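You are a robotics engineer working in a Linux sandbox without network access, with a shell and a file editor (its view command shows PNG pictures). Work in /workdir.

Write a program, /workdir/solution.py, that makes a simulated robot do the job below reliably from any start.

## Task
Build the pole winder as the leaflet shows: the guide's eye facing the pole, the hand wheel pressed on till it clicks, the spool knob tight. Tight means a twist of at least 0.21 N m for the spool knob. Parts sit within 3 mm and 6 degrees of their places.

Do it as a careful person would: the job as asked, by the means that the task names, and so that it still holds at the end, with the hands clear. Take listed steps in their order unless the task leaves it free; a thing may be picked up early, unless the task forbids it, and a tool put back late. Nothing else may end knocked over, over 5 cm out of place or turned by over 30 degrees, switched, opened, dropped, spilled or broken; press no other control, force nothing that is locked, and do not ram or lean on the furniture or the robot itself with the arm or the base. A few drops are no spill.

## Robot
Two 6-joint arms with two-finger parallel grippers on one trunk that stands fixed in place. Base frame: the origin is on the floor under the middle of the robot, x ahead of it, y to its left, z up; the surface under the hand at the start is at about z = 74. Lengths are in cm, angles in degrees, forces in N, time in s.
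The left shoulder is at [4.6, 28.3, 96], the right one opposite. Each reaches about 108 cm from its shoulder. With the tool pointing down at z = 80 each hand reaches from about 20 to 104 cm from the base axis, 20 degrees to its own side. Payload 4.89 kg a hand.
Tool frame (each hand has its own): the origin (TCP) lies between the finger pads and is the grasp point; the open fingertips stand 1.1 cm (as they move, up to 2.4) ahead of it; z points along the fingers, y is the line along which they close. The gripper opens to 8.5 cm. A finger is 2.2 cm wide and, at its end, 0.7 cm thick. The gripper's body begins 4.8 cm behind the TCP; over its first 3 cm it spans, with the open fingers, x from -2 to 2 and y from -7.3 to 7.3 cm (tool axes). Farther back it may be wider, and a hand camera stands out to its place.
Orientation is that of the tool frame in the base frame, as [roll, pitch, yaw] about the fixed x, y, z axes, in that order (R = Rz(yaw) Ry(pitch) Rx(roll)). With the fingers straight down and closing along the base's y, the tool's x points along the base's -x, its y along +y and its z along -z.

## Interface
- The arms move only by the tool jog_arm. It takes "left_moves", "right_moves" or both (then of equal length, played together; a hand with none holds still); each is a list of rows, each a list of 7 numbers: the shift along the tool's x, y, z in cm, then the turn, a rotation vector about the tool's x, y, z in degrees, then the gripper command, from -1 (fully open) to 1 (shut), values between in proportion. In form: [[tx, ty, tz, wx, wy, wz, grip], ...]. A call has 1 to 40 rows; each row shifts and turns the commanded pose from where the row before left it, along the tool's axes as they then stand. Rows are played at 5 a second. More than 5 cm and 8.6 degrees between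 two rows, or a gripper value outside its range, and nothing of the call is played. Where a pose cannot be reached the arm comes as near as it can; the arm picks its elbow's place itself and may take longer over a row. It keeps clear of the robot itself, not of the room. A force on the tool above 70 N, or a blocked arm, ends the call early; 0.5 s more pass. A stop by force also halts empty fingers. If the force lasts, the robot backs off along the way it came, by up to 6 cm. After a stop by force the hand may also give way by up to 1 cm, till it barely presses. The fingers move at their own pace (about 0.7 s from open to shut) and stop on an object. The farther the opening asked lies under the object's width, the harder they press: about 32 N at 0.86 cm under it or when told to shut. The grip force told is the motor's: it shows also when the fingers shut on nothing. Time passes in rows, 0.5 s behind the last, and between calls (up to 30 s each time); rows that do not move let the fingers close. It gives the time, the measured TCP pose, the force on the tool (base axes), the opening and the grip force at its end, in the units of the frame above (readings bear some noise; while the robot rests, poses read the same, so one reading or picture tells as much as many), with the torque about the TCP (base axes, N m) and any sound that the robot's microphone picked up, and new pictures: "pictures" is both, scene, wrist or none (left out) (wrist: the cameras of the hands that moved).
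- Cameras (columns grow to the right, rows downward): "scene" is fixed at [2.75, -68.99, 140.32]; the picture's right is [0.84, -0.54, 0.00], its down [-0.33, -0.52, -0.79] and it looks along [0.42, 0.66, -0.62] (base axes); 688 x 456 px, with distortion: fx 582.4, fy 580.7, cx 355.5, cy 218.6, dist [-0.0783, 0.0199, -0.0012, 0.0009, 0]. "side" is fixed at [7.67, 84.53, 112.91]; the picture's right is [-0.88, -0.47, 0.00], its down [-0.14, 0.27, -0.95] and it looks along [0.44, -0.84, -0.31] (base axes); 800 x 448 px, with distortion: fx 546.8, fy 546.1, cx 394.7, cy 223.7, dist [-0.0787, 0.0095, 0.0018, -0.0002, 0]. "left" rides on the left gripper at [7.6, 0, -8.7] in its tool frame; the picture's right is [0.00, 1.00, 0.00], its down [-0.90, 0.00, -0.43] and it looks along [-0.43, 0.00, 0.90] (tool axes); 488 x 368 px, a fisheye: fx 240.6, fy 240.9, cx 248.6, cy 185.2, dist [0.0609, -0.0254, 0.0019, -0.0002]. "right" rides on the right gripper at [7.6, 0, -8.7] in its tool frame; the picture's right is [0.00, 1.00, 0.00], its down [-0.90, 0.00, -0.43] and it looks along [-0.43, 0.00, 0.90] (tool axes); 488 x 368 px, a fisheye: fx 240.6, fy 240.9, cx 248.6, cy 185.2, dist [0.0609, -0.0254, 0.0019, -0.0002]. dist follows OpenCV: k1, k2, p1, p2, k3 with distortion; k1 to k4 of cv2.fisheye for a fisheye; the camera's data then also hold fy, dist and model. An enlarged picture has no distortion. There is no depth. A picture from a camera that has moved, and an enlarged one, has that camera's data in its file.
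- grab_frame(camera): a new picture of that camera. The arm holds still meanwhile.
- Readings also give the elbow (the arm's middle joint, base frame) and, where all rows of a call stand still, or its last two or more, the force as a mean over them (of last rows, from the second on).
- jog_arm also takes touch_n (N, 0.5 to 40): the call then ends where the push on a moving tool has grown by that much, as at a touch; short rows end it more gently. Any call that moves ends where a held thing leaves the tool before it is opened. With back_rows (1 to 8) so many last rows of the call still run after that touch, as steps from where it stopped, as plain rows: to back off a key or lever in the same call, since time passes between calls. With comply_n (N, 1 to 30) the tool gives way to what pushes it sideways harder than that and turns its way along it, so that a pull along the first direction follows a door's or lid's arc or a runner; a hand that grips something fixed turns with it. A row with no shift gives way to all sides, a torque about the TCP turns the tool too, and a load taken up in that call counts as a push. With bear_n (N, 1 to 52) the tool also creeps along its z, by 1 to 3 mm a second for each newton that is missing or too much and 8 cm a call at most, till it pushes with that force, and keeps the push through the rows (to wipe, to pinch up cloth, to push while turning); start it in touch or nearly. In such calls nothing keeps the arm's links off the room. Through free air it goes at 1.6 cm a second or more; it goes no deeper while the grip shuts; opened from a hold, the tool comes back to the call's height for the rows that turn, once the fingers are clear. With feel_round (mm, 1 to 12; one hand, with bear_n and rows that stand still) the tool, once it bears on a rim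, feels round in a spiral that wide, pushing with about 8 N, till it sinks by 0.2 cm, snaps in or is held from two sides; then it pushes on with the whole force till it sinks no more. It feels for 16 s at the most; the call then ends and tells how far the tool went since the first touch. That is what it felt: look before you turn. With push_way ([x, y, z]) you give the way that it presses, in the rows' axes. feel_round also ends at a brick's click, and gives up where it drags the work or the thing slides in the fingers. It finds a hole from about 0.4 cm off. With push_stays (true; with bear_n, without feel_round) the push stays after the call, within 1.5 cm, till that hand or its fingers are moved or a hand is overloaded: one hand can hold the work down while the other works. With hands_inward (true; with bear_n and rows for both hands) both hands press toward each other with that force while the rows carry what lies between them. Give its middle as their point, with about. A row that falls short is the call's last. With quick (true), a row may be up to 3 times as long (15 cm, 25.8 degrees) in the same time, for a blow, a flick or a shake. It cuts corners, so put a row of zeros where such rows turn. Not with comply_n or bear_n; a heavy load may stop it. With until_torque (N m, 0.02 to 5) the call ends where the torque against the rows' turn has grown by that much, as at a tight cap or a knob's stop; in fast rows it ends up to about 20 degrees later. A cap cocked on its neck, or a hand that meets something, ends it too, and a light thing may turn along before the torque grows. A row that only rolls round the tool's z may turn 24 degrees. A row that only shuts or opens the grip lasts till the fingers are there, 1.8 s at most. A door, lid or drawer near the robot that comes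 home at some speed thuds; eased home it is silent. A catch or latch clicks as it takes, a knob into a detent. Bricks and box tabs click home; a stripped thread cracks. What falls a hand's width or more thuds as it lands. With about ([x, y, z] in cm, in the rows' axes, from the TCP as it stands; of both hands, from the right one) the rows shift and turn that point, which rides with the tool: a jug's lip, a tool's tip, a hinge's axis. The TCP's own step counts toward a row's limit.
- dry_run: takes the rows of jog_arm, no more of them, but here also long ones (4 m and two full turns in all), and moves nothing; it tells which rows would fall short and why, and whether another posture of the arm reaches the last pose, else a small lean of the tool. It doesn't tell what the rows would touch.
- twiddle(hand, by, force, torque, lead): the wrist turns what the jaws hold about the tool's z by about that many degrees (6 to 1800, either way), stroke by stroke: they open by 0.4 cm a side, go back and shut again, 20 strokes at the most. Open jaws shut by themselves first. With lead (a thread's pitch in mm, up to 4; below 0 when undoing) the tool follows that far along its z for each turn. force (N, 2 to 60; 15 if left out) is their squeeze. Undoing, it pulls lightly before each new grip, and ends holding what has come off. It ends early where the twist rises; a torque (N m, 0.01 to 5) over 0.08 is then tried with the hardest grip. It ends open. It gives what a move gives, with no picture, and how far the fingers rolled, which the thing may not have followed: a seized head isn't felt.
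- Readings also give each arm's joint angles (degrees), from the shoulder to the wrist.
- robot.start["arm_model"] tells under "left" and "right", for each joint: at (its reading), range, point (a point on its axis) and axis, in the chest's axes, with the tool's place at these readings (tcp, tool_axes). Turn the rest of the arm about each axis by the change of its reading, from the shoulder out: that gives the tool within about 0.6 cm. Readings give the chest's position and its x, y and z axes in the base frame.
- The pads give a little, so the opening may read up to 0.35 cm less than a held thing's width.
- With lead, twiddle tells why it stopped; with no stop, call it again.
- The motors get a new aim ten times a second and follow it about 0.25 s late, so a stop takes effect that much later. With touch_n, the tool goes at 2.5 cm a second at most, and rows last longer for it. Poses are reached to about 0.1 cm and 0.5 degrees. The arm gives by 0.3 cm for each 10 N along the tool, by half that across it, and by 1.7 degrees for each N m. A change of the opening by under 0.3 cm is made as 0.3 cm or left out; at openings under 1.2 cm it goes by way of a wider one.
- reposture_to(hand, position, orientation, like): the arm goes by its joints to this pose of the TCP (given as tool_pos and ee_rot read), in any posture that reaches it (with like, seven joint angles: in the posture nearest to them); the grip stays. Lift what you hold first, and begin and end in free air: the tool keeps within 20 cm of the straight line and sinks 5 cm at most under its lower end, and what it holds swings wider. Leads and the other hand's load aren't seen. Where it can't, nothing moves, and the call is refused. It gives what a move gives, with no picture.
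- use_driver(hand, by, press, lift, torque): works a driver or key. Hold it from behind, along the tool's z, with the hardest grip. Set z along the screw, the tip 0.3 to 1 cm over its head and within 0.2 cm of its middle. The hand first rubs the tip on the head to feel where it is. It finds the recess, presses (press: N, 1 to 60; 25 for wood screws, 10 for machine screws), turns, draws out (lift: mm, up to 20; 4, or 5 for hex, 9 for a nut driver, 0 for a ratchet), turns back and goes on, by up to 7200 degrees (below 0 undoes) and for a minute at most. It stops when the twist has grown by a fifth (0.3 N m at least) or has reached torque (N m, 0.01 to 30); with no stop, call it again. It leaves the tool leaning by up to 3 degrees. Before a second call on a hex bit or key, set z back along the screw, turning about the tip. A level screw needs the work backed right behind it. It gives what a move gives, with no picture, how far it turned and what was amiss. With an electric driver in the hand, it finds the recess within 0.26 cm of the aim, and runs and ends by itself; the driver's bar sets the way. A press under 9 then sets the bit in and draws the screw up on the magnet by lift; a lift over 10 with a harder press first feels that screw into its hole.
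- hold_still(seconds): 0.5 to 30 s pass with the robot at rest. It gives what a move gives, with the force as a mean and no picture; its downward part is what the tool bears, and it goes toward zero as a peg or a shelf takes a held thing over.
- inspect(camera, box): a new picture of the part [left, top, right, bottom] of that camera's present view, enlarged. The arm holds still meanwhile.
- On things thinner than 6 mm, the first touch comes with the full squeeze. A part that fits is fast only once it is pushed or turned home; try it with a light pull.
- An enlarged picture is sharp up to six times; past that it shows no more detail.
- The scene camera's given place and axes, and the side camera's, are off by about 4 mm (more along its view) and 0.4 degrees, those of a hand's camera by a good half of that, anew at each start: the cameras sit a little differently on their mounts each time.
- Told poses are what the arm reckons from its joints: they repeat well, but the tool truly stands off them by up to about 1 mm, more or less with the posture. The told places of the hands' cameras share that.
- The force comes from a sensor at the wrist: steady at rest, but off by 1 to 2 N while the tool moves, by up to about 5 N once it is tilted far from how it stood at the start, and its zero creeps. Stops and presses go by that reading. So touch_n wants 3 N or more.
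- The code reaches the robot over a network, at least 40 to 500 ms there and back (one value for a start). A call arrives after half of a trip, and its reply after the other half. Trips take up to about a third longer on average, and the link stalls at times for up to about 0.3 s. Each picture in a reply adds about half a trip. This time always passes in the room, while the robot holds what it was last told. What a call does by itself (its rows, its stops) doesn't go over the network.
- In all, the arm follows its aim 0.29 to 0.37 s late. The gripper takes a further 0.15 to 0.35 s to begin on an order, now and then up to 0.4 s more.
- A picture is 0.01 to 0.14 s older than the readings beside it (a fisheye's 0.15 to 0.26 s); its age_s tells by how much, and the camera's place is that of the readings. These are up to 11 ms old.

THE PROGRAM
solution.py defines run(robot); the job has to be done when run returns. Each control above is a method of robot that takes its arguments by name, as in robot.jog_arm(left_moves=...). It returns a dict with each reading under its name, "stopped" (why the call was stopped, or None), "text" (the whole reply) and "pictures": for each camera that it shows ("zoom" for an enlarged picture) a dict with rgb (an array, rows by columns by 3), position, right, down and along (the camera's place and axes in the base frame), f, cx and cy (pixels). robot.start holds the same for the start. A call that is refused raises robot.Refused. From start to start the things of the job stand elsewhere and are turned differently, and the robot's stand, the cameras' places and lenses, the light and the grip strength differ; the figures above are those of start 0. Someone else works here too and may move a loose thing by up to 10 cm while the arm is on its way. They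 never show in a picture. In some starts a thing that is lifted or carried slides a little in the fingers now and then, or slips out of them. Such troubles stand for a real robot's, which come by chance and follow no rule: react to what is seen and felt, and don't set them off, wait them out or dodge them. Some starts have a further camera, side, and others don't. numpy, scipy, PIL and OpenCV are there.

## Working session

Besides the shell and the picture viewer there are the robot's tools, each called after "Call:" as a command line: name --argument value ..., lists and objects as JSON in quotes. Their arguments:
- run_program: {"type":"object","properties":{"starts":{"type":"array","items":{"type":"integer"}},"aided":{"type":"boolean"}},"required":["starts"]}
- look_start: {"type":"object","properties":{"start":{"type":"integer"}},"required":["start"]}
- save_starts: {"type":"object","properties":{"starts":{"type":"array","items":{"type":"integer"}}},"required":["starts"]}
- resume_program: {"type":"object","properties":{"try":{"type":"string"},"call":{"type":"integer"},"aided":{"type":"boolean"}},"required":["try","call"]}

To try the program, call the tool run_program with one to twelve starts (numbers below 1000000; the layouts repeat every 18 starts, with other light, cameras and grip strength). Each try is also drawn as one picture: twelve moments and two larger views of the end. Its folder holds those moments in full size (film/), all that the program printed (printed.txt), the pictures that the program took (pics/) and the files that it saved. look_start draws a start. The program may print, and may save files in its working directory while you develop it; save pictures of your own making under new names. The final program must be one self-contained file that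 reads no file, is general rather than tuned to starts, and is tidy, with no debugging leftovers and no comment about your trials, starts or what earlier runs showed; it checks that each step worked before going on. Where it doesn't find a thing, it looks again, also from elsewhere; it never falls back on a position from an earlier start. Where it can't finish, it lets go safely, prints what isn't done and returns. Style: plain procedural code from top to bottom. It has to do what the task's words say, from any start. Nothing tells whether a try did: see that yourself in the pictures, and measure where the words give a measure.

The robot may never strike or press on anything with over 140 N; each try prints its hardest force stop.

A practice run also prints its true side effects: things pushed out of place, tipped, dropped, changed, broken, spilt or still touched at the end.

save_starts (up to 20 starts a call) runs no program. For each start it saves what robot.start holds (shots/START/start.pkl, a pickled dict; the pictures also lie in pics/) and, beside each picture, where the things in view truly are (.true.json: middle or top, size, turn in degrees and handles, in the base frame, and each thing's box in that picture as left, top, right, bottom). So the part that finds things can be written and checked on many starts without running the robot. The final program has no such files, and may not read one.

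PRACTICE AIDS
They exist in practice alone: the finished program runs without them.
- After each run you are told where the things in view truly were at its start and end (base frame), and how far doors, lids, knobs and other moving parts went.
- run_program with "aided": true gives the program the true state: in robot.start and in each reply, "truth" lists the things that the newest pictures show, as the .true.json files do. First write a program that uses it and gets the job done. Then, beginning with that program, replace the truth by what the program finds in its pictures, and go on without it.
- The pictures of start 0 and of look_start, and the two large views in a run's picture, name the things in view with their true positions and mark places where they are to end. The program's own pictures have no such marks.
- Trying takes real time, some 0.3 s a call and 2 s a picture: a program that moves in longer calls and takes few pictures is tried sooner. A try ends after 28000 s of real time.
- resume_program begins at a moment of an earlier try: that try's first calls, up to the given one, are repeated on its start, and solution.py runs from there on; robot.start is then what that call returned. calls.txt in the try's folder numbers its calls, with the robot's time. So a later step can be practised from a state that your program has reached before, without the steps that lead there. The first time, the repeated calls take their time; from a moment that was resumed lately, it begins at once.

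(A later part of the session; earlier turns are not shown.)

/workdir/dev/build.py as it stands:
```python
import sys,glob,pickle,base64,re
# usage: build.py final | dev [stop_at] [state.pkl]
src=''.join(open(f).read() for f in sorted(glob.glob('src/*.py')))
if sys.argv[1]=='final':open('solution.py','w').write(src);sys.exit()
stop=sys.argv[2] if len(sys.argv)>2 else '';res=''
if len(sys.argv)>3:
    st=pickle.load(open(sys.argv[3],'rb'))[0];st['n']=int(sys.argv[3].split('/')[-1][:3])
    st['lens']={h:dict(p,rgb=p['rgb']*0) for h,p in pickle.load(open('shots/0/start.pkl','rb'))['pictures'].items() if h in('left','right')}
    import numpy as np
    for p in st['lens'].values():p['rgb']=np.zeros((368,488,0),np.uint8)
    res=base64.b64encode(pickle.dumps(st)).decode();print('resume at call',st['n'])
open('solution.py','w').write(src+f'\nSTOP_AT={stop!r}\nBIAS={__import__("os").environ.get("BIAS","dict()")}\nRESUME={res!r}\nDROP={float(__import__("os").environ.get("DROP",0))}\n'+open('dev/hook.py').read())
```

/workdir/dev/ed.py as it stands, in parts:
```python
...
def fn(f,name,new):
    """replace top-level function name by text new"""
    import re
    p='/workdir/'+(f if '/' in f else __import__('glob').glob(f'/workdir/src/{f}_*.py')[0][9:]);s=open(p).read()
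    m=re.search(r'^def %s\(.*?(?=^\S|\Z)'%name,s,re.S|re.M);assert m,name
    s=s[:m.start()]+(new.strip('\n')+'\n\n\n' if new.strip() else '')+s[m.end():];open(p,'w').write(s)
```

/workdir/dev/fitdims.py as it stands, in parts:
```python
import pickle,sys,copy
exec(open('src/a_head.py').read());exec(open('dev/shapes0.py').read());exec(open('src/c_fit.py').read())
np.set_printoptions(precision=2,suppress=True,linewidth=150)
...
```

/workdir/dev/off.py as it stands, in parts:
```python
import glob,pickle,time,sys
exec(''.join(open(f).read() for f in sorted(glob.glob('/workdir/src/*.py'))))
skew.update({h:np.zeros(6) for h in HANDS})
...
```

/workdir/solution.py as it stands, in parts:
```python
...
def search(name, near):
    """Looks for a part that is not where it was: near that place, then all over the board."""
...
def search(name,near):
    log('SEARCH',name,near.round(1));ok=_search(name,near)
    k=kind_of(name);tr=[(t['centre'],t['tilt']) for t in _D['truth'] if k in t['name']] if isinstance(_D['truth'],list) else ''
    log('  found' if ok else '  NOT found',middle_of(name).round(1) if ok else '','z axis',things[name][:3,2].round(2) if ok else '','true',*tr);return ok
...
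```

```bash
cd /workdir && cat src/d_arm.py src/e_move.py src/g_plan.py
```

```text
# ---------------------------------------------------------------- the arms' geometry

SHOULDER = np.array([6.0, 42.0, 96.0])
UPPER_ARM, FOREARM, WRIST_ASIDE, WRIST_LINK, TOOL_LENGTH = 42.5, 39.2, 13.35, 10.0, 24.2
JOINT_LOW = np.array([-100, -85, 8, -60, 22, -168])
JOINT_HIGH = np.array([110, 105, 158, 265, 158, 168])
WIDE_OPEN = 8.5
CAMERA = pose((7.6, 0, -8.7), -25.5 * Y) @ pose(turn=90 * Z)    # in the tool frame


def side_of(hand):
    return 1 if hand == "left" else -1


def joints_for(hand, tools):
    """Joint angles for a stack of tool poses, elbow up; nan where the arm is too short."""
    side = side_of(hand)
    way = tools[:, :3, 2]
    wrist = tools[:, :3, 3] - TOOL_LENGTH * way - SHOULDER * [1, side, 1]
    with np.errstate(invalid="ignore", divide="ignore"):
        heading = np.arctan2(wrist[:, 1], wrist[:, 0]) + side * np.arcsin(WRIST_ASIDE / np.hypot(*wrist[:, :2].T))
        ahead = np.column_stack([np.cos(heading), np.sin(heading), 0 * heading])
        aside = np.cross(Z, ahead)
        link = np.cross(way, aside)
        link /= np.linalg.norm(link, axis=1, keepdims=True)
        out, up = ((wrist - WRIST_LINK * link) * ahead).sum(1), (wrist - WRIST_LINK * link)[:, 2]
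        elbow = np.arccos((out ** 2 + up ** 2 - UPPER_ARM ** 2 - FOREARM ** 2) / (2 * UPPER_ARM * FOREARM))
        lift = np.arctan2(out, up) - np.arctan2(FOREARM * np.sin(elbow), UPPER_ARM + FOREARM * np.cos(elbow))
        pitch = np.arctan2(link[:, 2], (link * ahead).sum(1))
        swing = np.arccos(np.clip(-side * (way * aside).sum(1), -1, 1))
        roll = np.arctan2(-side * (tools[:, :3, 1] * link).sum(1), -(tools[:, :3, 0] * link).sum(1))
    return np.degrees(np.column_stack([-side * heading, lift, elbow, lift + elbow + pitch, swing, roll]))


def arm_at(hand, joints):
    """For a stack of joint angles: the tool poses, and balls (x, y, z, radius) that cover the arm's links."""
    side = side_of(hand)
    heading, lift, elbow, bend, swing, roll = np.radians(joints).T[:, :, None]
    ahead = np.cos(heading) * X - side * np.sin(heading) * Y
    inward = -side * np.cross(Z, ahead)
    shoulder = SHOULDER * [1, side, 1] + 0 * ahead
    knee = shoulder + UPPER_ARM * (np.sin(lift) * ahead + np.cos(lift) * Z)
    cuff = knee + FOREARM * (np.sin(lift + elbow) * ahead + np.cos(lift + elbow) * Z)
    link = np.cos(bend - lift - elbow) * ahead + np.sin(bend - lift - elbow) * Z
    wrist = cuff + WRIST_ASIDE * inward + WRIST_LINK * link
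    way = np.cos(swing) * inward + side * np.sin(swing) * np.cross(link, inward)
    x = -np.cos(roll) * link + side * np.sin(roll) * np.cross(way, link)
    tools = np.tile(np.eye(4), (len(joints), 1, 1))
    tools[:, :3] = np.stack([x, np.cross(way, x), way, wrist + TOOL_LENGTH * way], axis=2)
    links = [(shoulder + 13.8 * inward, knee + 13.8 * inward, 6.5, 6), (knee, cuff, 5.5, 7),
             (cuff + 7 * inward, cuff + WRIST_ASIDE * inward, 5.5, 2), (wrist - 2 * way, wrist + 8 * way, 5, 3)]
    balls = [np.column_stack([a + share * (b - a), np.full(len(a), radius)])
             for a, b, radius, count in links for share in np.linspace(0, 1, count)]
    return tools, np.stack(balls, axis=1)


def joint_room(joints):
    """Degrees to the nearest end of a joint's range; below zero out of reach."""
    return np.nan_to_num(np.minimum(joints - JOINT_LOW, JOINT_HIGH - joints).min(1), nan=-99)


def fingertip(width):
    """How far the fingertips stand ahead of the tool's origin at this opening."""
    return np.sqrt(5.75 ** 2 - (width / 2 - 0.565) ** 2) - 3.3


def hand_solids(width):
    """The gripper, its plug box and the back of its camera (tool frame), for what they hide."""
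    tip, inner = fingertip(width), width / 2
    fingers = [solid for s in SIDES for solid in (
        box(BLACK, 1.15, (s * (inner + 0.02), s * (inner + 0.8)), (tip - 3.8, tip + 0.05)),
        box(BLACK, 1.0, (s * (inner + 0.5), s * (inner + 1.7)), (tip - 3.8, tip - 1.6)),
        box(BLACK, 2.0, (s * (inner + 0.1), s * (inner + 3.3)), (-9, tip - 3.8)))]
    return np.array([*fingers, box(BLACK, 3, 4, (-14, -6)), rod(BLACK, 4, (-30, -9.8)),
                     box(BLACK, (-5.6, -3), 1.8, (-12.5, -7.8)), box(BLACK, (3, 10), 1.5, (-12, -9.8))])


def hand_balls(width):
    """Balls (x, y, z, radius; tool frame) that cover the gripper and its camera."""
    tip, inner = fingertip(width), width / 2
    balls = [(0, 0, -10, 4), (0, 0, -13.5, 4.3), (8.3, 0, -10.2, 2.6), (5.5, 0, -12, 2), (0, 0, -7, 2.1)]
    for s in SIDES:
        balls += [(x, s * (inner + 0.37), tip - back, 0.37) for x in (-0.78, 0, 0.78) for back in (0.32, 1.1, 2.2, 3.3)]
        balls += [(-4.3, s * 0.7, z, 1.4) for z in (-9.2, -11.2)]
        for x in (-0.7, 0.7):
            balls += [(x, s * (inner + 1), tip - 2.8, 0.7), (x, s * (inner + 1.9), tip - 5, 1.3),
                      (x, s * (inner / 2 + 3.6), -7.5, 1.6), (x, s * (inner / 2 + 1.6), -5.8, 1.3)]
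    return np.array(balls, float)


# ---------------------------------------------------------------- talking to the robot

link = {}       # "robot": the robot itself
reading = {}    # its newest readings
order = {}      # hand -> the gripper command in force
tare = {}       # hand -> the force that it read before it touched anything
sounds = []     # what the microphone has picked up
skew = {}       # hand -> by how many degrees its joints truly stand off their readings


def call(control, **arguments):
    reply = getattr(link["robot"], control)(**arguments)
    reading.update(reply)
    sounds.extend(reply.get("heard", "").replace(",", " ").split())
    return reply


def truly(hand, T, sign=1):
    """The true pose of a tool that the arm reckons to be at T; with sign -1, the other way round."""
    joints = joints_for(hand, T[None])
    return T if np.isnan(joints).any() else arm_at(hand, joints + sign * skew[hand])[0][0]


def tool(hand):
    T = pose(reading[hand + "_tool_pos"])
    T[:3, :3] = Rotation.from_euler("xyz", reading[hand + "_ee_rot"], degrees=True).as_matrix()
    return truly(hand, T)


def opening(hand):
    return reading[hand + "_width"]


def between(A, B, share):
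    """The pose this share of the way from A to B."""
    T = A @ pose(turn=share * turn_of(inverse(A) @ B))
    T[:3, 3] = A[:3, 3] + share * (B[:3, 3] - A[:3, 3])
    return T


def rows_through(hand, poses, step):
    """Rows that lead the tool from the first pose along the others at about step (cm a row), easing in and out."""
    poses = [truly(hand, T, -1) for T in poses]
    legs = [gap(a, b) for a, b in zip(poses, poses[1:])]
    marks = np.cumsum([0] + [max(far / step, turn / min(8, 4 * step), 1e-6) for far, turn in legs])
    count = int(np.ceil(marks[-1]))
    paces = np.array([0.3, 0.7] + [1.0] * (count - 2) + [0.7, 0.3] if count > 2 and step > 1 else [1.0] * count)
    rows, last = [], poses[0]
    for mark in np.cumsum(paces) / paces.sum() * marks[-1]:
        k = min(np.searchsorted(marks, mark), len(poses) - 1)
        here = between(poses[k - 1], poses[k], (mark - marks[k - 1]) / (marks[k] - marks[k - 1]))
        change = inverse(last) @ here
        rows.append([float(v) for v in (*change[:3, 3], *turn_of(change), order[hand])])
        last = here
    return rows


def still(hand, count):
    return [[0.0] * 6 + [order[hand]]] * count


def play(hand, rows, **options):
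    """Plays the rows; False if they were stopped."""
    return not any(call("jog_arm", **{hand + "_moves": rows[first:first + 40]}, **options)["stopped"]
                   for first in range(0, len(rows), 40))


def move(hand, poses, step=2.0, **options):
    """Leads the tool along the poses and lets it come to rest; False if it was stopped or fell short."""
    rows = rows_through(hand, [tool(hand), *poses], step) + still(hand, 3)
    return play(hand, rows, **options) and gap(tool(hand), poses[-1])[0] < 0.6


def order_opening(hand, width):
    order[hand] = float(np.clip(1 - 2 * width / WIDE_OPEN, -1, 1))


def set_opening(hand, width):
    order_opening(hand, width)
    play(hand, still(hand, 4))


# ---------------------------------------------------------------- keeping clear of things

TOUCHING = 100.0


def other_hand(hand):
    return HANDS[1 - HANDS.index(hand)]


def balls_at(hand, joints, carried):
    """For a stack of joint angles: balls that cover the arm and these balls that ride with the tool."""
    tools, arm = arm_at(hand, joints)
    riding = np.tile(carried, (len(tools), 1, 1))
    riding[..., :3] = carried[:, :3] @ tools[:, :3, :3].transpose(0, 2, 1) + tools[:, None, :3, 3]
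    return np.concatenate([arm, riding], axis=1)


def carried_by(hand):
    """Balls in the tool frame that cover the gripper as it is now and what it holds."""
    balls = hand_balls(opening(hand))
    if hand in held:
        shape = shape_named(held[hand]["name"])
        points = apply(held[hand]["seat"], np.vstack([shape["skin"][::2, :3], shape["edges"][::4, :3]]))
        balls = np.vstack([balls, np.column_stack([points, np.zeros(len(points))])])
    return balls


def arm_solids(hand):
    balls = balls_at(hand, joints_for(hand, tool(hand)[None]), hand_balls(opening(hand)))[0]
    return np.array([rod(BLACK, r, (z - r, z + r), x, y) for x, y, z, r in balls if r > 1.2])


def side_wall(hand):
    """How far out to its side an arm may go: a little past the board's end, for furniture may stand beyond."""
    side, board = side_of(hand), things.get("board", pose(turn=-90 * Z))
    shoulder = apply(inverse(board), SHOULDER * [1, side, 1])
    limit = max(SHAPES["board"]["size"][0] / 2 + 19, 17 - side * shoulder[0])
    return np.array([box(SLATE, (-side * limit, -side * 300), 300, 300)]), board


def obstacles(hand, *skipped):
    """What this arm must not touch, as (solids, pose). Till it is found, the leaflet may be anywhere behind
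    the board."""
    table = level["board"] - BOARD_THICK
    room = [box(SLATE, 300, 300, (0, table)), box(BLACK, (-20, 19), 62, (0, 82)), box(BLACK, (-20, 11), 12, (0, 170))]
    fixed = [(np.array([solid]), np.eye(4)) for solid in room]
    fixed += [side_wall(hand), (arm_solids(other_hand(hand)), np.eye(4))]
    if "board" not in things:
        return fixed + [(np.array([box(SLATE, (35, 300), 300, (0, table + 27))]), np.eye(4))]
    board = things["board"]
    if "leaflet" in things:
        leaflet = np.array([box(WHITE, 22, 15.5, (-12, 0.5))]), things["leaflet"]
    else:
        leaflet = np.array([box(WHITE, 38, (0, 30), (-12, 0))]), board @ pose((0, 16, -BOARD_THICK), LEAFLET_LEAN * X)
    wall = np.array([box(WHITE, 300, (40, 300), (0, 300))]), board
    return fixed + [leaflet, wall, (SHAPES["board"]["solids"], board), *others_than(*skipped)]


def crowding(balls, about, berth=0.3):
    """For a stack of sets of balls: a cost that grows as they come near the obstacles about them."""
    flat = balls.reshape(-1, 4)
    wanted = berth + 0.5 * flat[:, 3]
    cost = np.zeros(len(balls))
    for solids, T in about:
        local = apply(inverse(T), flat[:, :3])
        low, high = (solids[:, :3] - solids[:, 3:6]).min(0), (solids[:, :3] + solids[:, 3:6]).max(0)
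        near = np.maximum(low - local, local - high).max(1) < flat[:, 3] + wanted
        room, each = distance(local[near], solids) - flat[near, 3], np.zeros(len(flat))
        each[near] = np.maximum(1 - room / wanted[near], 0) ** 2 + TOUCHING * (room < 0.05 + 0.12 * flat[near, 3])
        cost += each.reshape(balls.shape[:2]).max(1)
    return cost


def pose_costs(hand, tools, carried, about, berth=0.3):
    """For a stack of tool poses: how awkward each is for the arm; infinite if out of reach or touching something."""
    joints = joints_for(hand, tools)
    room = joint_room(joints)
    cost = np.where(room > 0, np.maximum(1 - room / 20, 0) ** 2, np.inf)
    if (room > 0).any():
        cost[room > 0] += crowding(balls_at(hand, joints[room > 0], carried), about, berth)
    return np.where(cost < TOUCHING, cost, np.inf)


def has_room(hand, tools, width, *skipped):
    """Whether the hand, opened so far, would touch nothing in any of these poses."""
    tight = hand_balls(width) * [1, 1, 1, 0.85]
    return np.isfinite(pose_costs(hand, np.array(tools), tight, obstacles(hand, *skipped))).all()


def route(hand, goal):
    """Tool poses that lead to the goal, by even turns of the joints and as high as need be; None if none do."""
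    tools = np.array([tool(hand), goal])
    ends = joints_for(hand, tools)
    if np.isnan(ends).any() or joint_room(ends)[1] < 0:
        return None
    about = obstacles(hand)
    out = np.linalg.norm(tools[:, :2, 3] - SHOULDER[:2] * [1, side_of(hand)], axis=1)
    routes = []
    for height in level["board"] + np.array([16, 21, 27, 34, 42, 0]):
        raised = ends - np.degrees(np.maximum(height - tools[:, 2, 3], 0) / out)[:, None] * [0, 1, 0, 1, 0, 0]
        stops = [ends[0], *raised, ends[1]]
        joints = np.vstack([np.linspace(a, b, int(np.abs((b - a) / [1, 1, 1, 2, 2, 4]).max() / 1.2) + 2)[1:]
                            for a, b in zip(stops, stops[1:])])
        cost = crowding(balls_at(hand, joints, carried_by(hand)), about, 2.5)
        if np.all(cost[np.argmax(cost < TOUCHING):] < TOUCHING) and not (routes and height == level["board"]):
            routes.append((cost.sum() + 0.06 * len(joints), len(routes), joints))
    return arm_at(hand, min(routes)[2])[0] if routes else None


# ---------------------------------------------------------------- choosing how to take and bring a part

# The lines along which the fingers may close on a part, the best first: a point, a direction and the width there.
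GRIP_LINES = {
    "upright": [((0, 0, 8.0), Y, 5.6), ((0, 0, 6.8), X, 2.2)],
    "pan": [((x, 0, 1.5), Y, 5.6) for x in (0, 4, -4)],
    "bearing": [((0, 0, 1.0), X, 2.94), ((1.3, 0, 1.09), Y, 3.38)],
    "pole": [((0, 0, z), Y, 5.0) for z in (0.2, -3)],
    "keeper": [((0, 0, 0.8), Y, 5.6), ((0, 0, 0.8), X, 2.2)],
    "wheel": [((0, 0, 2.25), Y, 5.56)],
    "pad": [((0, 0, 0.75), Y, 4.0)],
    "spool": [((0, 0, 4.4), Y, 4.4)],
    "knob": [((0, 0, 1.15), Y, 3.14)],
    "guide": [((0, 0, 6.2), Y, 1.6), ((0, 0, 3.8), X, 1.6)],
}
# Further lines, good only for getting a fallen part out of a tight spot.
ODD_LINES = {
    "upright": [*[((0, y, z), X, 2.2) for y in (0, 2.1) for z in (0.7, 3.7)], ((0, 2.1, 6.5), X, 2.2),
                ((0, 2.05, 9.1), X, 2.2), ((0, 2.03, 9.0), Y, 1.53), ((0, 0, 0.8), Y, 5.6), ((0, 0, 4.5), Y, 5.6)],
    "pan": [((7.3, 0, 1.5), Y, 5.6), ((0, 2.75, 1.5), Y, 0.1)],
    "keeper": [((0, 2, 0.8), X, 2.2)],
    "spool": [((0, 0, 2.7), Y, 3.94)],
    "guide": [((0, 0, 6.2), X, 1.6), ((0, 0, 3.8), Y, 1.6), ((0, 0, 1.0), X, 1.6), ((0, 0, 1.0), Y, 1.6)],
}
ODD = 6.0           # what it costs to use one of these
# Where on a finger's pad that line may end: how far from the fingertip, and how far beside the pad's middle.
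ON_PAD = [(1.6, 0), (1.0, 0), (0.55, 0), (0.25, 0), (0.25, -0.85), (0.25, 0.85)]
SLACK = 1.2         # how much wider than a part the fingers open
HOVER = 9.0         # from how far back the hand looks at a part that it is about to take
STAND_OFF = 1.5     # how far a held part waits before its seat while it is looked at
RETREAT = 5.0       # how far the hand draws back from a part that it has let go


def grips_of(kind):
    """The ways to hold a part: tool poses in its own frame, with the width and a cost for each."""
    shape = SHAPES[kind]
    if "grips" not in shape:
        grips = []
        lines = [(0.7 * rank, *line) for rank, line in enumerate(GRIP_LINES[kind])]
        for cost, point, across, width in lines + [(ODD, *line) for line in ODD_LINES.get(kind, ())]:
            for y, swing, (depth, aside) in product((across, -across), range(0, 360, 15), ON_PAD):
                z = apply(pose(turn=swing * across), -Z)
                T = pose(point + (depth - fingertip(width)) * z + aside * np.cross(y, z))
                T[:3, :3] = np.column_stack([np.cross(y, z), y, z])
                if crowding(hand_balls(width + 0.4)[None], [(shape["solids"], inverse(T))])[0] < TOUCHING:
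                    grips.append((T, width, cost + 0.5 / depth + 2 * abs(aside)))
        shape["grips"] = [np.array(column) for column in zip(*grips)]
    return shape["grips"]


def likenesses(kind):
    """The turns that leave a part as it was."""
    shape = SHAPES[kind]
    turns = [pose(turn=yaw * Z) for yaw in range(0, 360, shape["spin"] or 15)]
    if kind in ("keeper", "pad", "spool"):
        turns += [T @ pose(2 * shape["middle"], OVER) for T in turns]
    return np.array(turns)


def access(hand, name, T, way=Z, lift=6.0, retreat=HOVER, odd=False):
    """For each grip on a part at T: the least cost, and the likeness that gives it.

    The open hand must be free to come and go by retreat along its fingers, the shut one by lift along way.
    odd tells which of the odd grips may be used.
    """
    about = obstacles(hand, name)
    grips, widths, costs = grips_of(kind_of(name))
    turns = likenesses(kind_of(name))
    tools = (T @ turns)[:, None] @ grips
    tilt = np.degrees(np.arccos(np.clip(-tools[..., 2, 2], -1, 1)))
    across = np.maximum(-side_of(hand) * (tools[..., 1, 3] - 20 * tools[..., 1, 2]), 0)
    cost = np.where((tilt < 66) & ((costs < ODD) | odd), (tilt / 35) ** 2 + (across / 40) ** 2, np.inf)
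    for width in set(widths):
        for back, out in ((0, 0), (2, 0), (4, 0), (retreat, 0), (0, 0.01), (0, lift / 2), (0, lift)):
            able = np.isfinite(cost) & (widths == width)
            fingers = hand_balls(width + (0.1 if out else SLACK))
            cost[able] += pose_costs(hand, shifted(tools[able] @ pose(-back * Z), out * way), fingers, about) / 2
    able = np.isfinite(cost)
    if able.any():
        sight = np.linspace((7.6, 0, -8.7, 0), (0, 0, 5, 0), 12)
        joints = joints_for(hand, shifted(tools[able], lift * way))
        cost[able] += crowding(balls_at(hand, joints, sight)[:, -12:], about).clip(max=1)
    return cost.min(0), turns[cost.argmin(0)]


def best_carry(kind, takes, puts, straight=False):
    """The best hand and grip that suit both ends of a carry, given each hand's access there; None if none do."""
    grips, widths, costs = grips_of(kind)
    costs = np.where(straight & ((grips[:, 2, 2] > -0.99) | (np.abs(grips[:, 0, 3]) > 0.1)), np.inf, costs)
    totals = {hand: costs + takes[hand][0] + puts[hand][0] for hand in puts}
    hand = min(totals, key=lambda hand: totals[hand].min())
    k = totals[hand].argmin()
    if np.isinf(totals[hand][k]):
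        return None
    return dict(hand=hand, width=widths[k], cost=totals[hand][k], grip=grips[k], take=takes[hand][1][k],
                put=puts[hand][1][k])


def spare_places(name, near):
    """Poses in which a part could stand on a free spot of the board, the likeliest to serve first."""
    shape, others = shape_named(name), others_than(name)
    spots = apply(things["board"], [(x, y, 1) for x in range(-38, 39, 2) for y in range(-11, 12, 2)])
    room = np.min([distance(apply(inverse(T), spots), solids) for solids, T in others_than()], axis=0)
    merit = np.minimum(room - shape["size"][:2].min() / 2, 4) - 0.1 * np.linalg.norm(spots - near, axis=1)
    best = []
    for _ in range(7):
        best.append(spots[merit.argmax()])
        merit[np.linalg.norm(spots - best[-1], axis=1) < 7] = -np.inf
    for turn in [turn for turn in shape["usual"] + shape["fallen"] if turn in (FLAT, ON_BACK, ON_SIDE)]:
        for yaw, spot in product((0,) if shape["spin"] == 0 and turn == FLAT else (0, 90, 180, 270, 45, 135), best):
            T = pose((*spot[:2], 0), yaw * Z) @ resting(shape, turn, level["board"])
            skin_balls = np.column_stack([apply(T, shape["skin"][:, :3]), np.full(len(shape["skin"]), 0.6)])
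            if crowding(skin_balls[None], others)[0] < TOUCHING:
                yield T


def plan_carry(name, goal, way, depth, hands, odd=False):
    """How to bring a part to its goal or, where no grip suits both ends, to a "spare" place from which one does.
    A fallen part may first be laid down in such a way that it can be set upright. None if there is no way."""
    kind, straight = kind_of(name), name == "knob"
    takes = {hand: access(hand, name, things[name], odd=odd) for hand in HANDS}
    puts = {hand: access(hand, name, goal, way, depth + STAND_OFF, RETREAT) for hand in hands}
    direct = best_carry(kind, takes, puts, straight)
    if direct or not all(any(np.isfinite(cost).any() for cost, _ in ends.values()) for ends in (takes, puts)):
        return direct
    totals = {hand: takes[hand][0] + grips_of(kind)[2] for hand in HANDS}
    useful = {hand: np.isfinite(total) & (total <= np.sort(total)[:60].max()) for hand, total in totals.items()}
    plans = []
    for spare in spare_places(name, (goal[:3, 3] + middle_of(name)) / 2):
        there = {hand: access(hand, name, spare, odd=useful[hand]) for hand in HANDS}
        first, second = best_carry(kind, takes, there), best_carry(kind, there, puts, straight)
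        if first and not second and max(things[name][2, 2], spare[2, 2]) < 0.5:
            first["cost"] += 5
            upright = pose((*spare[:2, 3], level["board"]))
            second = best_carry(kind, there, {hand: access(hand, name, upright) for hand in HANDS})
        if first and second:
            plans.append(dict(first, spare=spare, cost=first["cost"] + second["cost"]))
        if len(plans) == 10:
            break
    return min(plans, key=lambda plan: plan["cost"], default=None)
```

```bash
cd /workdir && BIAS="dict(pan=(.25,0,0))" python dev/build.py dev "bearing 1" runs/028_start156/dbg/092_steppan.pkl
```

```text
resume at call 92
```

Call:
resume_program --try "028_start156" --call 92 --aided true

```text
start 156: the program ran to its end; ended at 408 s after 35 calls; force stops 0; side effects: none; picture: runs/029_start156/film.png
truly, at the start (base frame, cm): winder base middle [49.3, 9.0, 79.8], turned -95.0 degrees; drip pan middle [66.5, 2.5, 75.9], turned -90.0 degrees; upright middle [67.1, -13.3, 80.3], turned 144.0 degrees; bearing middle [55.3, -11.8, 76.0], turned 76.0 degrees; keeper middle [45.9, -16.6, 75.6], turned 151.0 degrees; upright middle [67.7, -33.1, 80.3], turned -54.0 degrees; bearing middle [57.7, -32.2, 76.0], turned 11.0 degrees; keeper middle [56.4, -21.2, 75.6], turned -110.0 degrees; wrapped pole middle [65.8, 32.3, 77.9], turned 0.0 degrees; felt brake pad middle [44.0, 45.1, 75.4], turned -36.0 degrees; twine spool middle [42.0, 34.1, 77.6], turned -164.0 degrees; twine guide middle [53.5, 28.5, 79.3], turned -90.0 degrees; hand wheel middle [50.9, -35.0, 76.3], turned -113.0 degrees; spool knob middle [55.8, 45.2, 75.7], turned -158.0 degrees; winder leaflet middle [85.0, 16.5, 87.3], turned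 -99.0 degrees; pole rest middle [65.5, 33.0, 75.7], turned -90.0 degrees
truly, at the end (base frame, cm): winder base middle [49.1, 9.1, 79.8], turned -96.0 degrees; drip pan middle [52.7, 8.9, 78.5], turned -96.0 degrees; upright middle [53.8, 20.2, 81.1], turned 84.0 degrees; bearing middle [55.3, -11.8, 76.0], turned 76.0 degrees; keeper middle [45.9, -16.6, 75.6], turned 151.0 degrees; upright middle [51.5, -2.7, 81.1], turned -95.0 degrees; bearing middle [57.7, -32.2, 76.0], turned 11.0 degrees; keeper middle [56.4, -21.2, 75.6], turned -110.0 degrees; wrapped pole middle [65.8, 32.3, 77.9], turned 0.0 degrees; felt brake pad middle [44.0, 45.1, 75.4], turned -36.0 degrees; twine spool middle [42.0, 34.1, 77.6], turned -164.0 degrees; twine guide middle [53.5, 28.5, 79.3], turned -90.0 degrees; hand wheel middle [50.9, -35.0, 76.3], turned -113.0 degrees; spool knob middle [55.8, 45.2, 75.7], turned -158.0 degrees
```

```bash
cd /workdir && cut -c1-220 runs/029_start156/log.txt
```

```text
 93   312    . r hold_still 0.5 F [ 0.  0. -0.] w 6.85  
 95   320 PLAN pan ('left', 'w', 5.6, 'cost 1.4', 'tilt 0', '') 2s
 97   326   last_look q 0.82 [-0.07  0.06 -0.    0.    0.04  0.98]
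108   351   sight q 0.88 2 slip [-0.02 -0.02 -0.07  0.08] w 5.61
108   351 BIAS pan
117   386    . l  12 3 F [-6. -4.  8.] w 5.61  {'nt since the first touch': [-0.2, 0.39, -0.45]}
120   391    trace 0.33:2/1 0.34:5/1 0.31:7/1 0.31:10/1 0.31:12/2 0.31:6/1 0.37:3/2 -0.13:8/8 -0.12:3/6 -0.14:7/4 -0.13:3/4
120   391   slide_in True [-0.5  -0.19 -0.13 -0.44  2.04 -0.14]
125   396   refit base  q 0.79 [-0.13 -0.25 -0.01  0.04  0.06 -0.38]
125   396   refit pan  q 0.92 [ 0.04  0.07  0.04 -0.2   0.34  0.42]
125   396 DONE pan [0.06 0.11 0.47]
127   408 END 3
```

```bash
cd /workdir && python dev/build.py final && cat > dev/lint.py <<'E'
import ast,re,builtins,collections
s=open('solution.py').read();t=ast.parse(s)
loads=collections.Counter(n.id for n in ast.walk(t) if isinstance(n,ast.Name) and isinstance(n.ctx,ast.Load))
top=[]
for n in t.body:
    if isinstance(n,ast.FunctionDef):top.append(n.name)
    elif isinstance(n,ast.Assign):top+=[m.id for x in n.targets for m in ast.walk(x) if isinstance(m,ast.Name)]
    elif isinstance(n,(ast.Import,ast.ImportFrom)):top+=[a.asname or a.name for a in n.names]
print('unused top',[x for x in top if not loads[x]]);print('dup',[x for x,c in collections.Counter(top).items() if c>1])
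for f in t.body:
    if isinstance(f,ast.FunctionDef):
        st={n.id for n in ast.walk(f) if isinstance(n,ast.Name) and isinstance(n.ctx,ast.Store)}|{a.arg for n in ast.walk(f) if isinstance(n,ast.arguments) for a in n.args+([n.vararg] if n.vararg else [])+([n.kwarg] if n.kwarg else [])}|{n.name for n in ast.walk(f) if isinstance(n,(ast.FunctionDef,ast.ExceptHandler)) and n is not f}
        ld={n.id for n in ast.walk(f) if isinstance(n,ast.Name) and isinstance(n.ctx,ast.Load)}
        u=st-ld-{'_'};un=ld-st-set(top)-set(dir(builtins));sh=st&set(top)
        if u or un or sh:print(f.name,'unused',u,'undefined',un,'shadows',sh)
print('long',[i+1 for i,l in enumerate(s.split('\n')) if len(l)>120],len(s.split('\n')))
print([l for l in s.split('\n') if re.search(r'open\(|pickle|truth|trial|debug|TODO',l)])
E
python dev/lint.py
```

```text
unused top []
dup []
slopes unused set() undefined set() shadows {'level'}
match_edges unused set() undefined set() shadows {'offset', 'run'}
joints_for unused set() undefined set() shadows {'link'}
arm_at unused set() undefined set() shadows {'link'}
grips_of unused set() undefined set() shadows {'line'}
long [] 1898
[]
```

```bash
cd /workdir && cat > /tmp/e.py <<'E'
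import re
def rename(f,fn,a,b):
    p='/workdir/src/'+f;s=open(p).read()
    m=re.search(r'^def %s\(.*?(?=^\S|\Z)'%fn,s,re.S|re.M)
    s=s[:m.start()]+re.sub(r'\b%s\b'%a,b,m.group())+s[m.end():];open(p,'w').write(s)
rename('c_fit.py','slopes','level','logs')
rename('c_fit.py','match_edges','offset','shift')
rename('c_fit.py','match_edges','run','span')
rename('d_arm.py','joints_for','link','bone')
rename('d_arm.py','arm_at','link','bone')
rename('g_plan.py','grips_of','line','entry')
E
python /tmp/e.py && python dev/build.py final && python dev/lint.py && git diff --stat 2>/dev/null | tail -1; grep -n "bone" src/d_arm.py | head -20; python dev/build.py dev; mkdir -p keep && cp -r src keep/src_ctx5a
```

```text
unused top ['run']
dup []
long [] 1898
[]
24:        bone = np.cross(way, aside)
25:        bone /= np.linalg.norm(bone, axis=1, keepdims=True)
26:        out, up = ((wrist - WRIST_LINK * bone) * ahead).sum(1), (wrist - WRIST_LINK * bone)[:, 2]
29:        pitch = np.arctan2(bone[:, 2], (bone * ahead).sum(1))
31:        roll = np.arctan2(-side * (tools[:, :3, 1] * bone).sum(1), -(tools[:, :3, 0] * bone).sum(1))
44:    bone = np.cos(bend - lift - elbow) * ahead + np.sin(bend - lift - elbow) * Z
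45:    wrist = cuff + WRIST_ASIDE * inward + WRIST_LINK * bone
46:    way = np.cos(swing) * inward + side * np.sin(swing) * np.cross(bone, inward)
47:    x = -np.cos(roll) * bone + side * np.sin(roll) * np.cross(way, bone)
```

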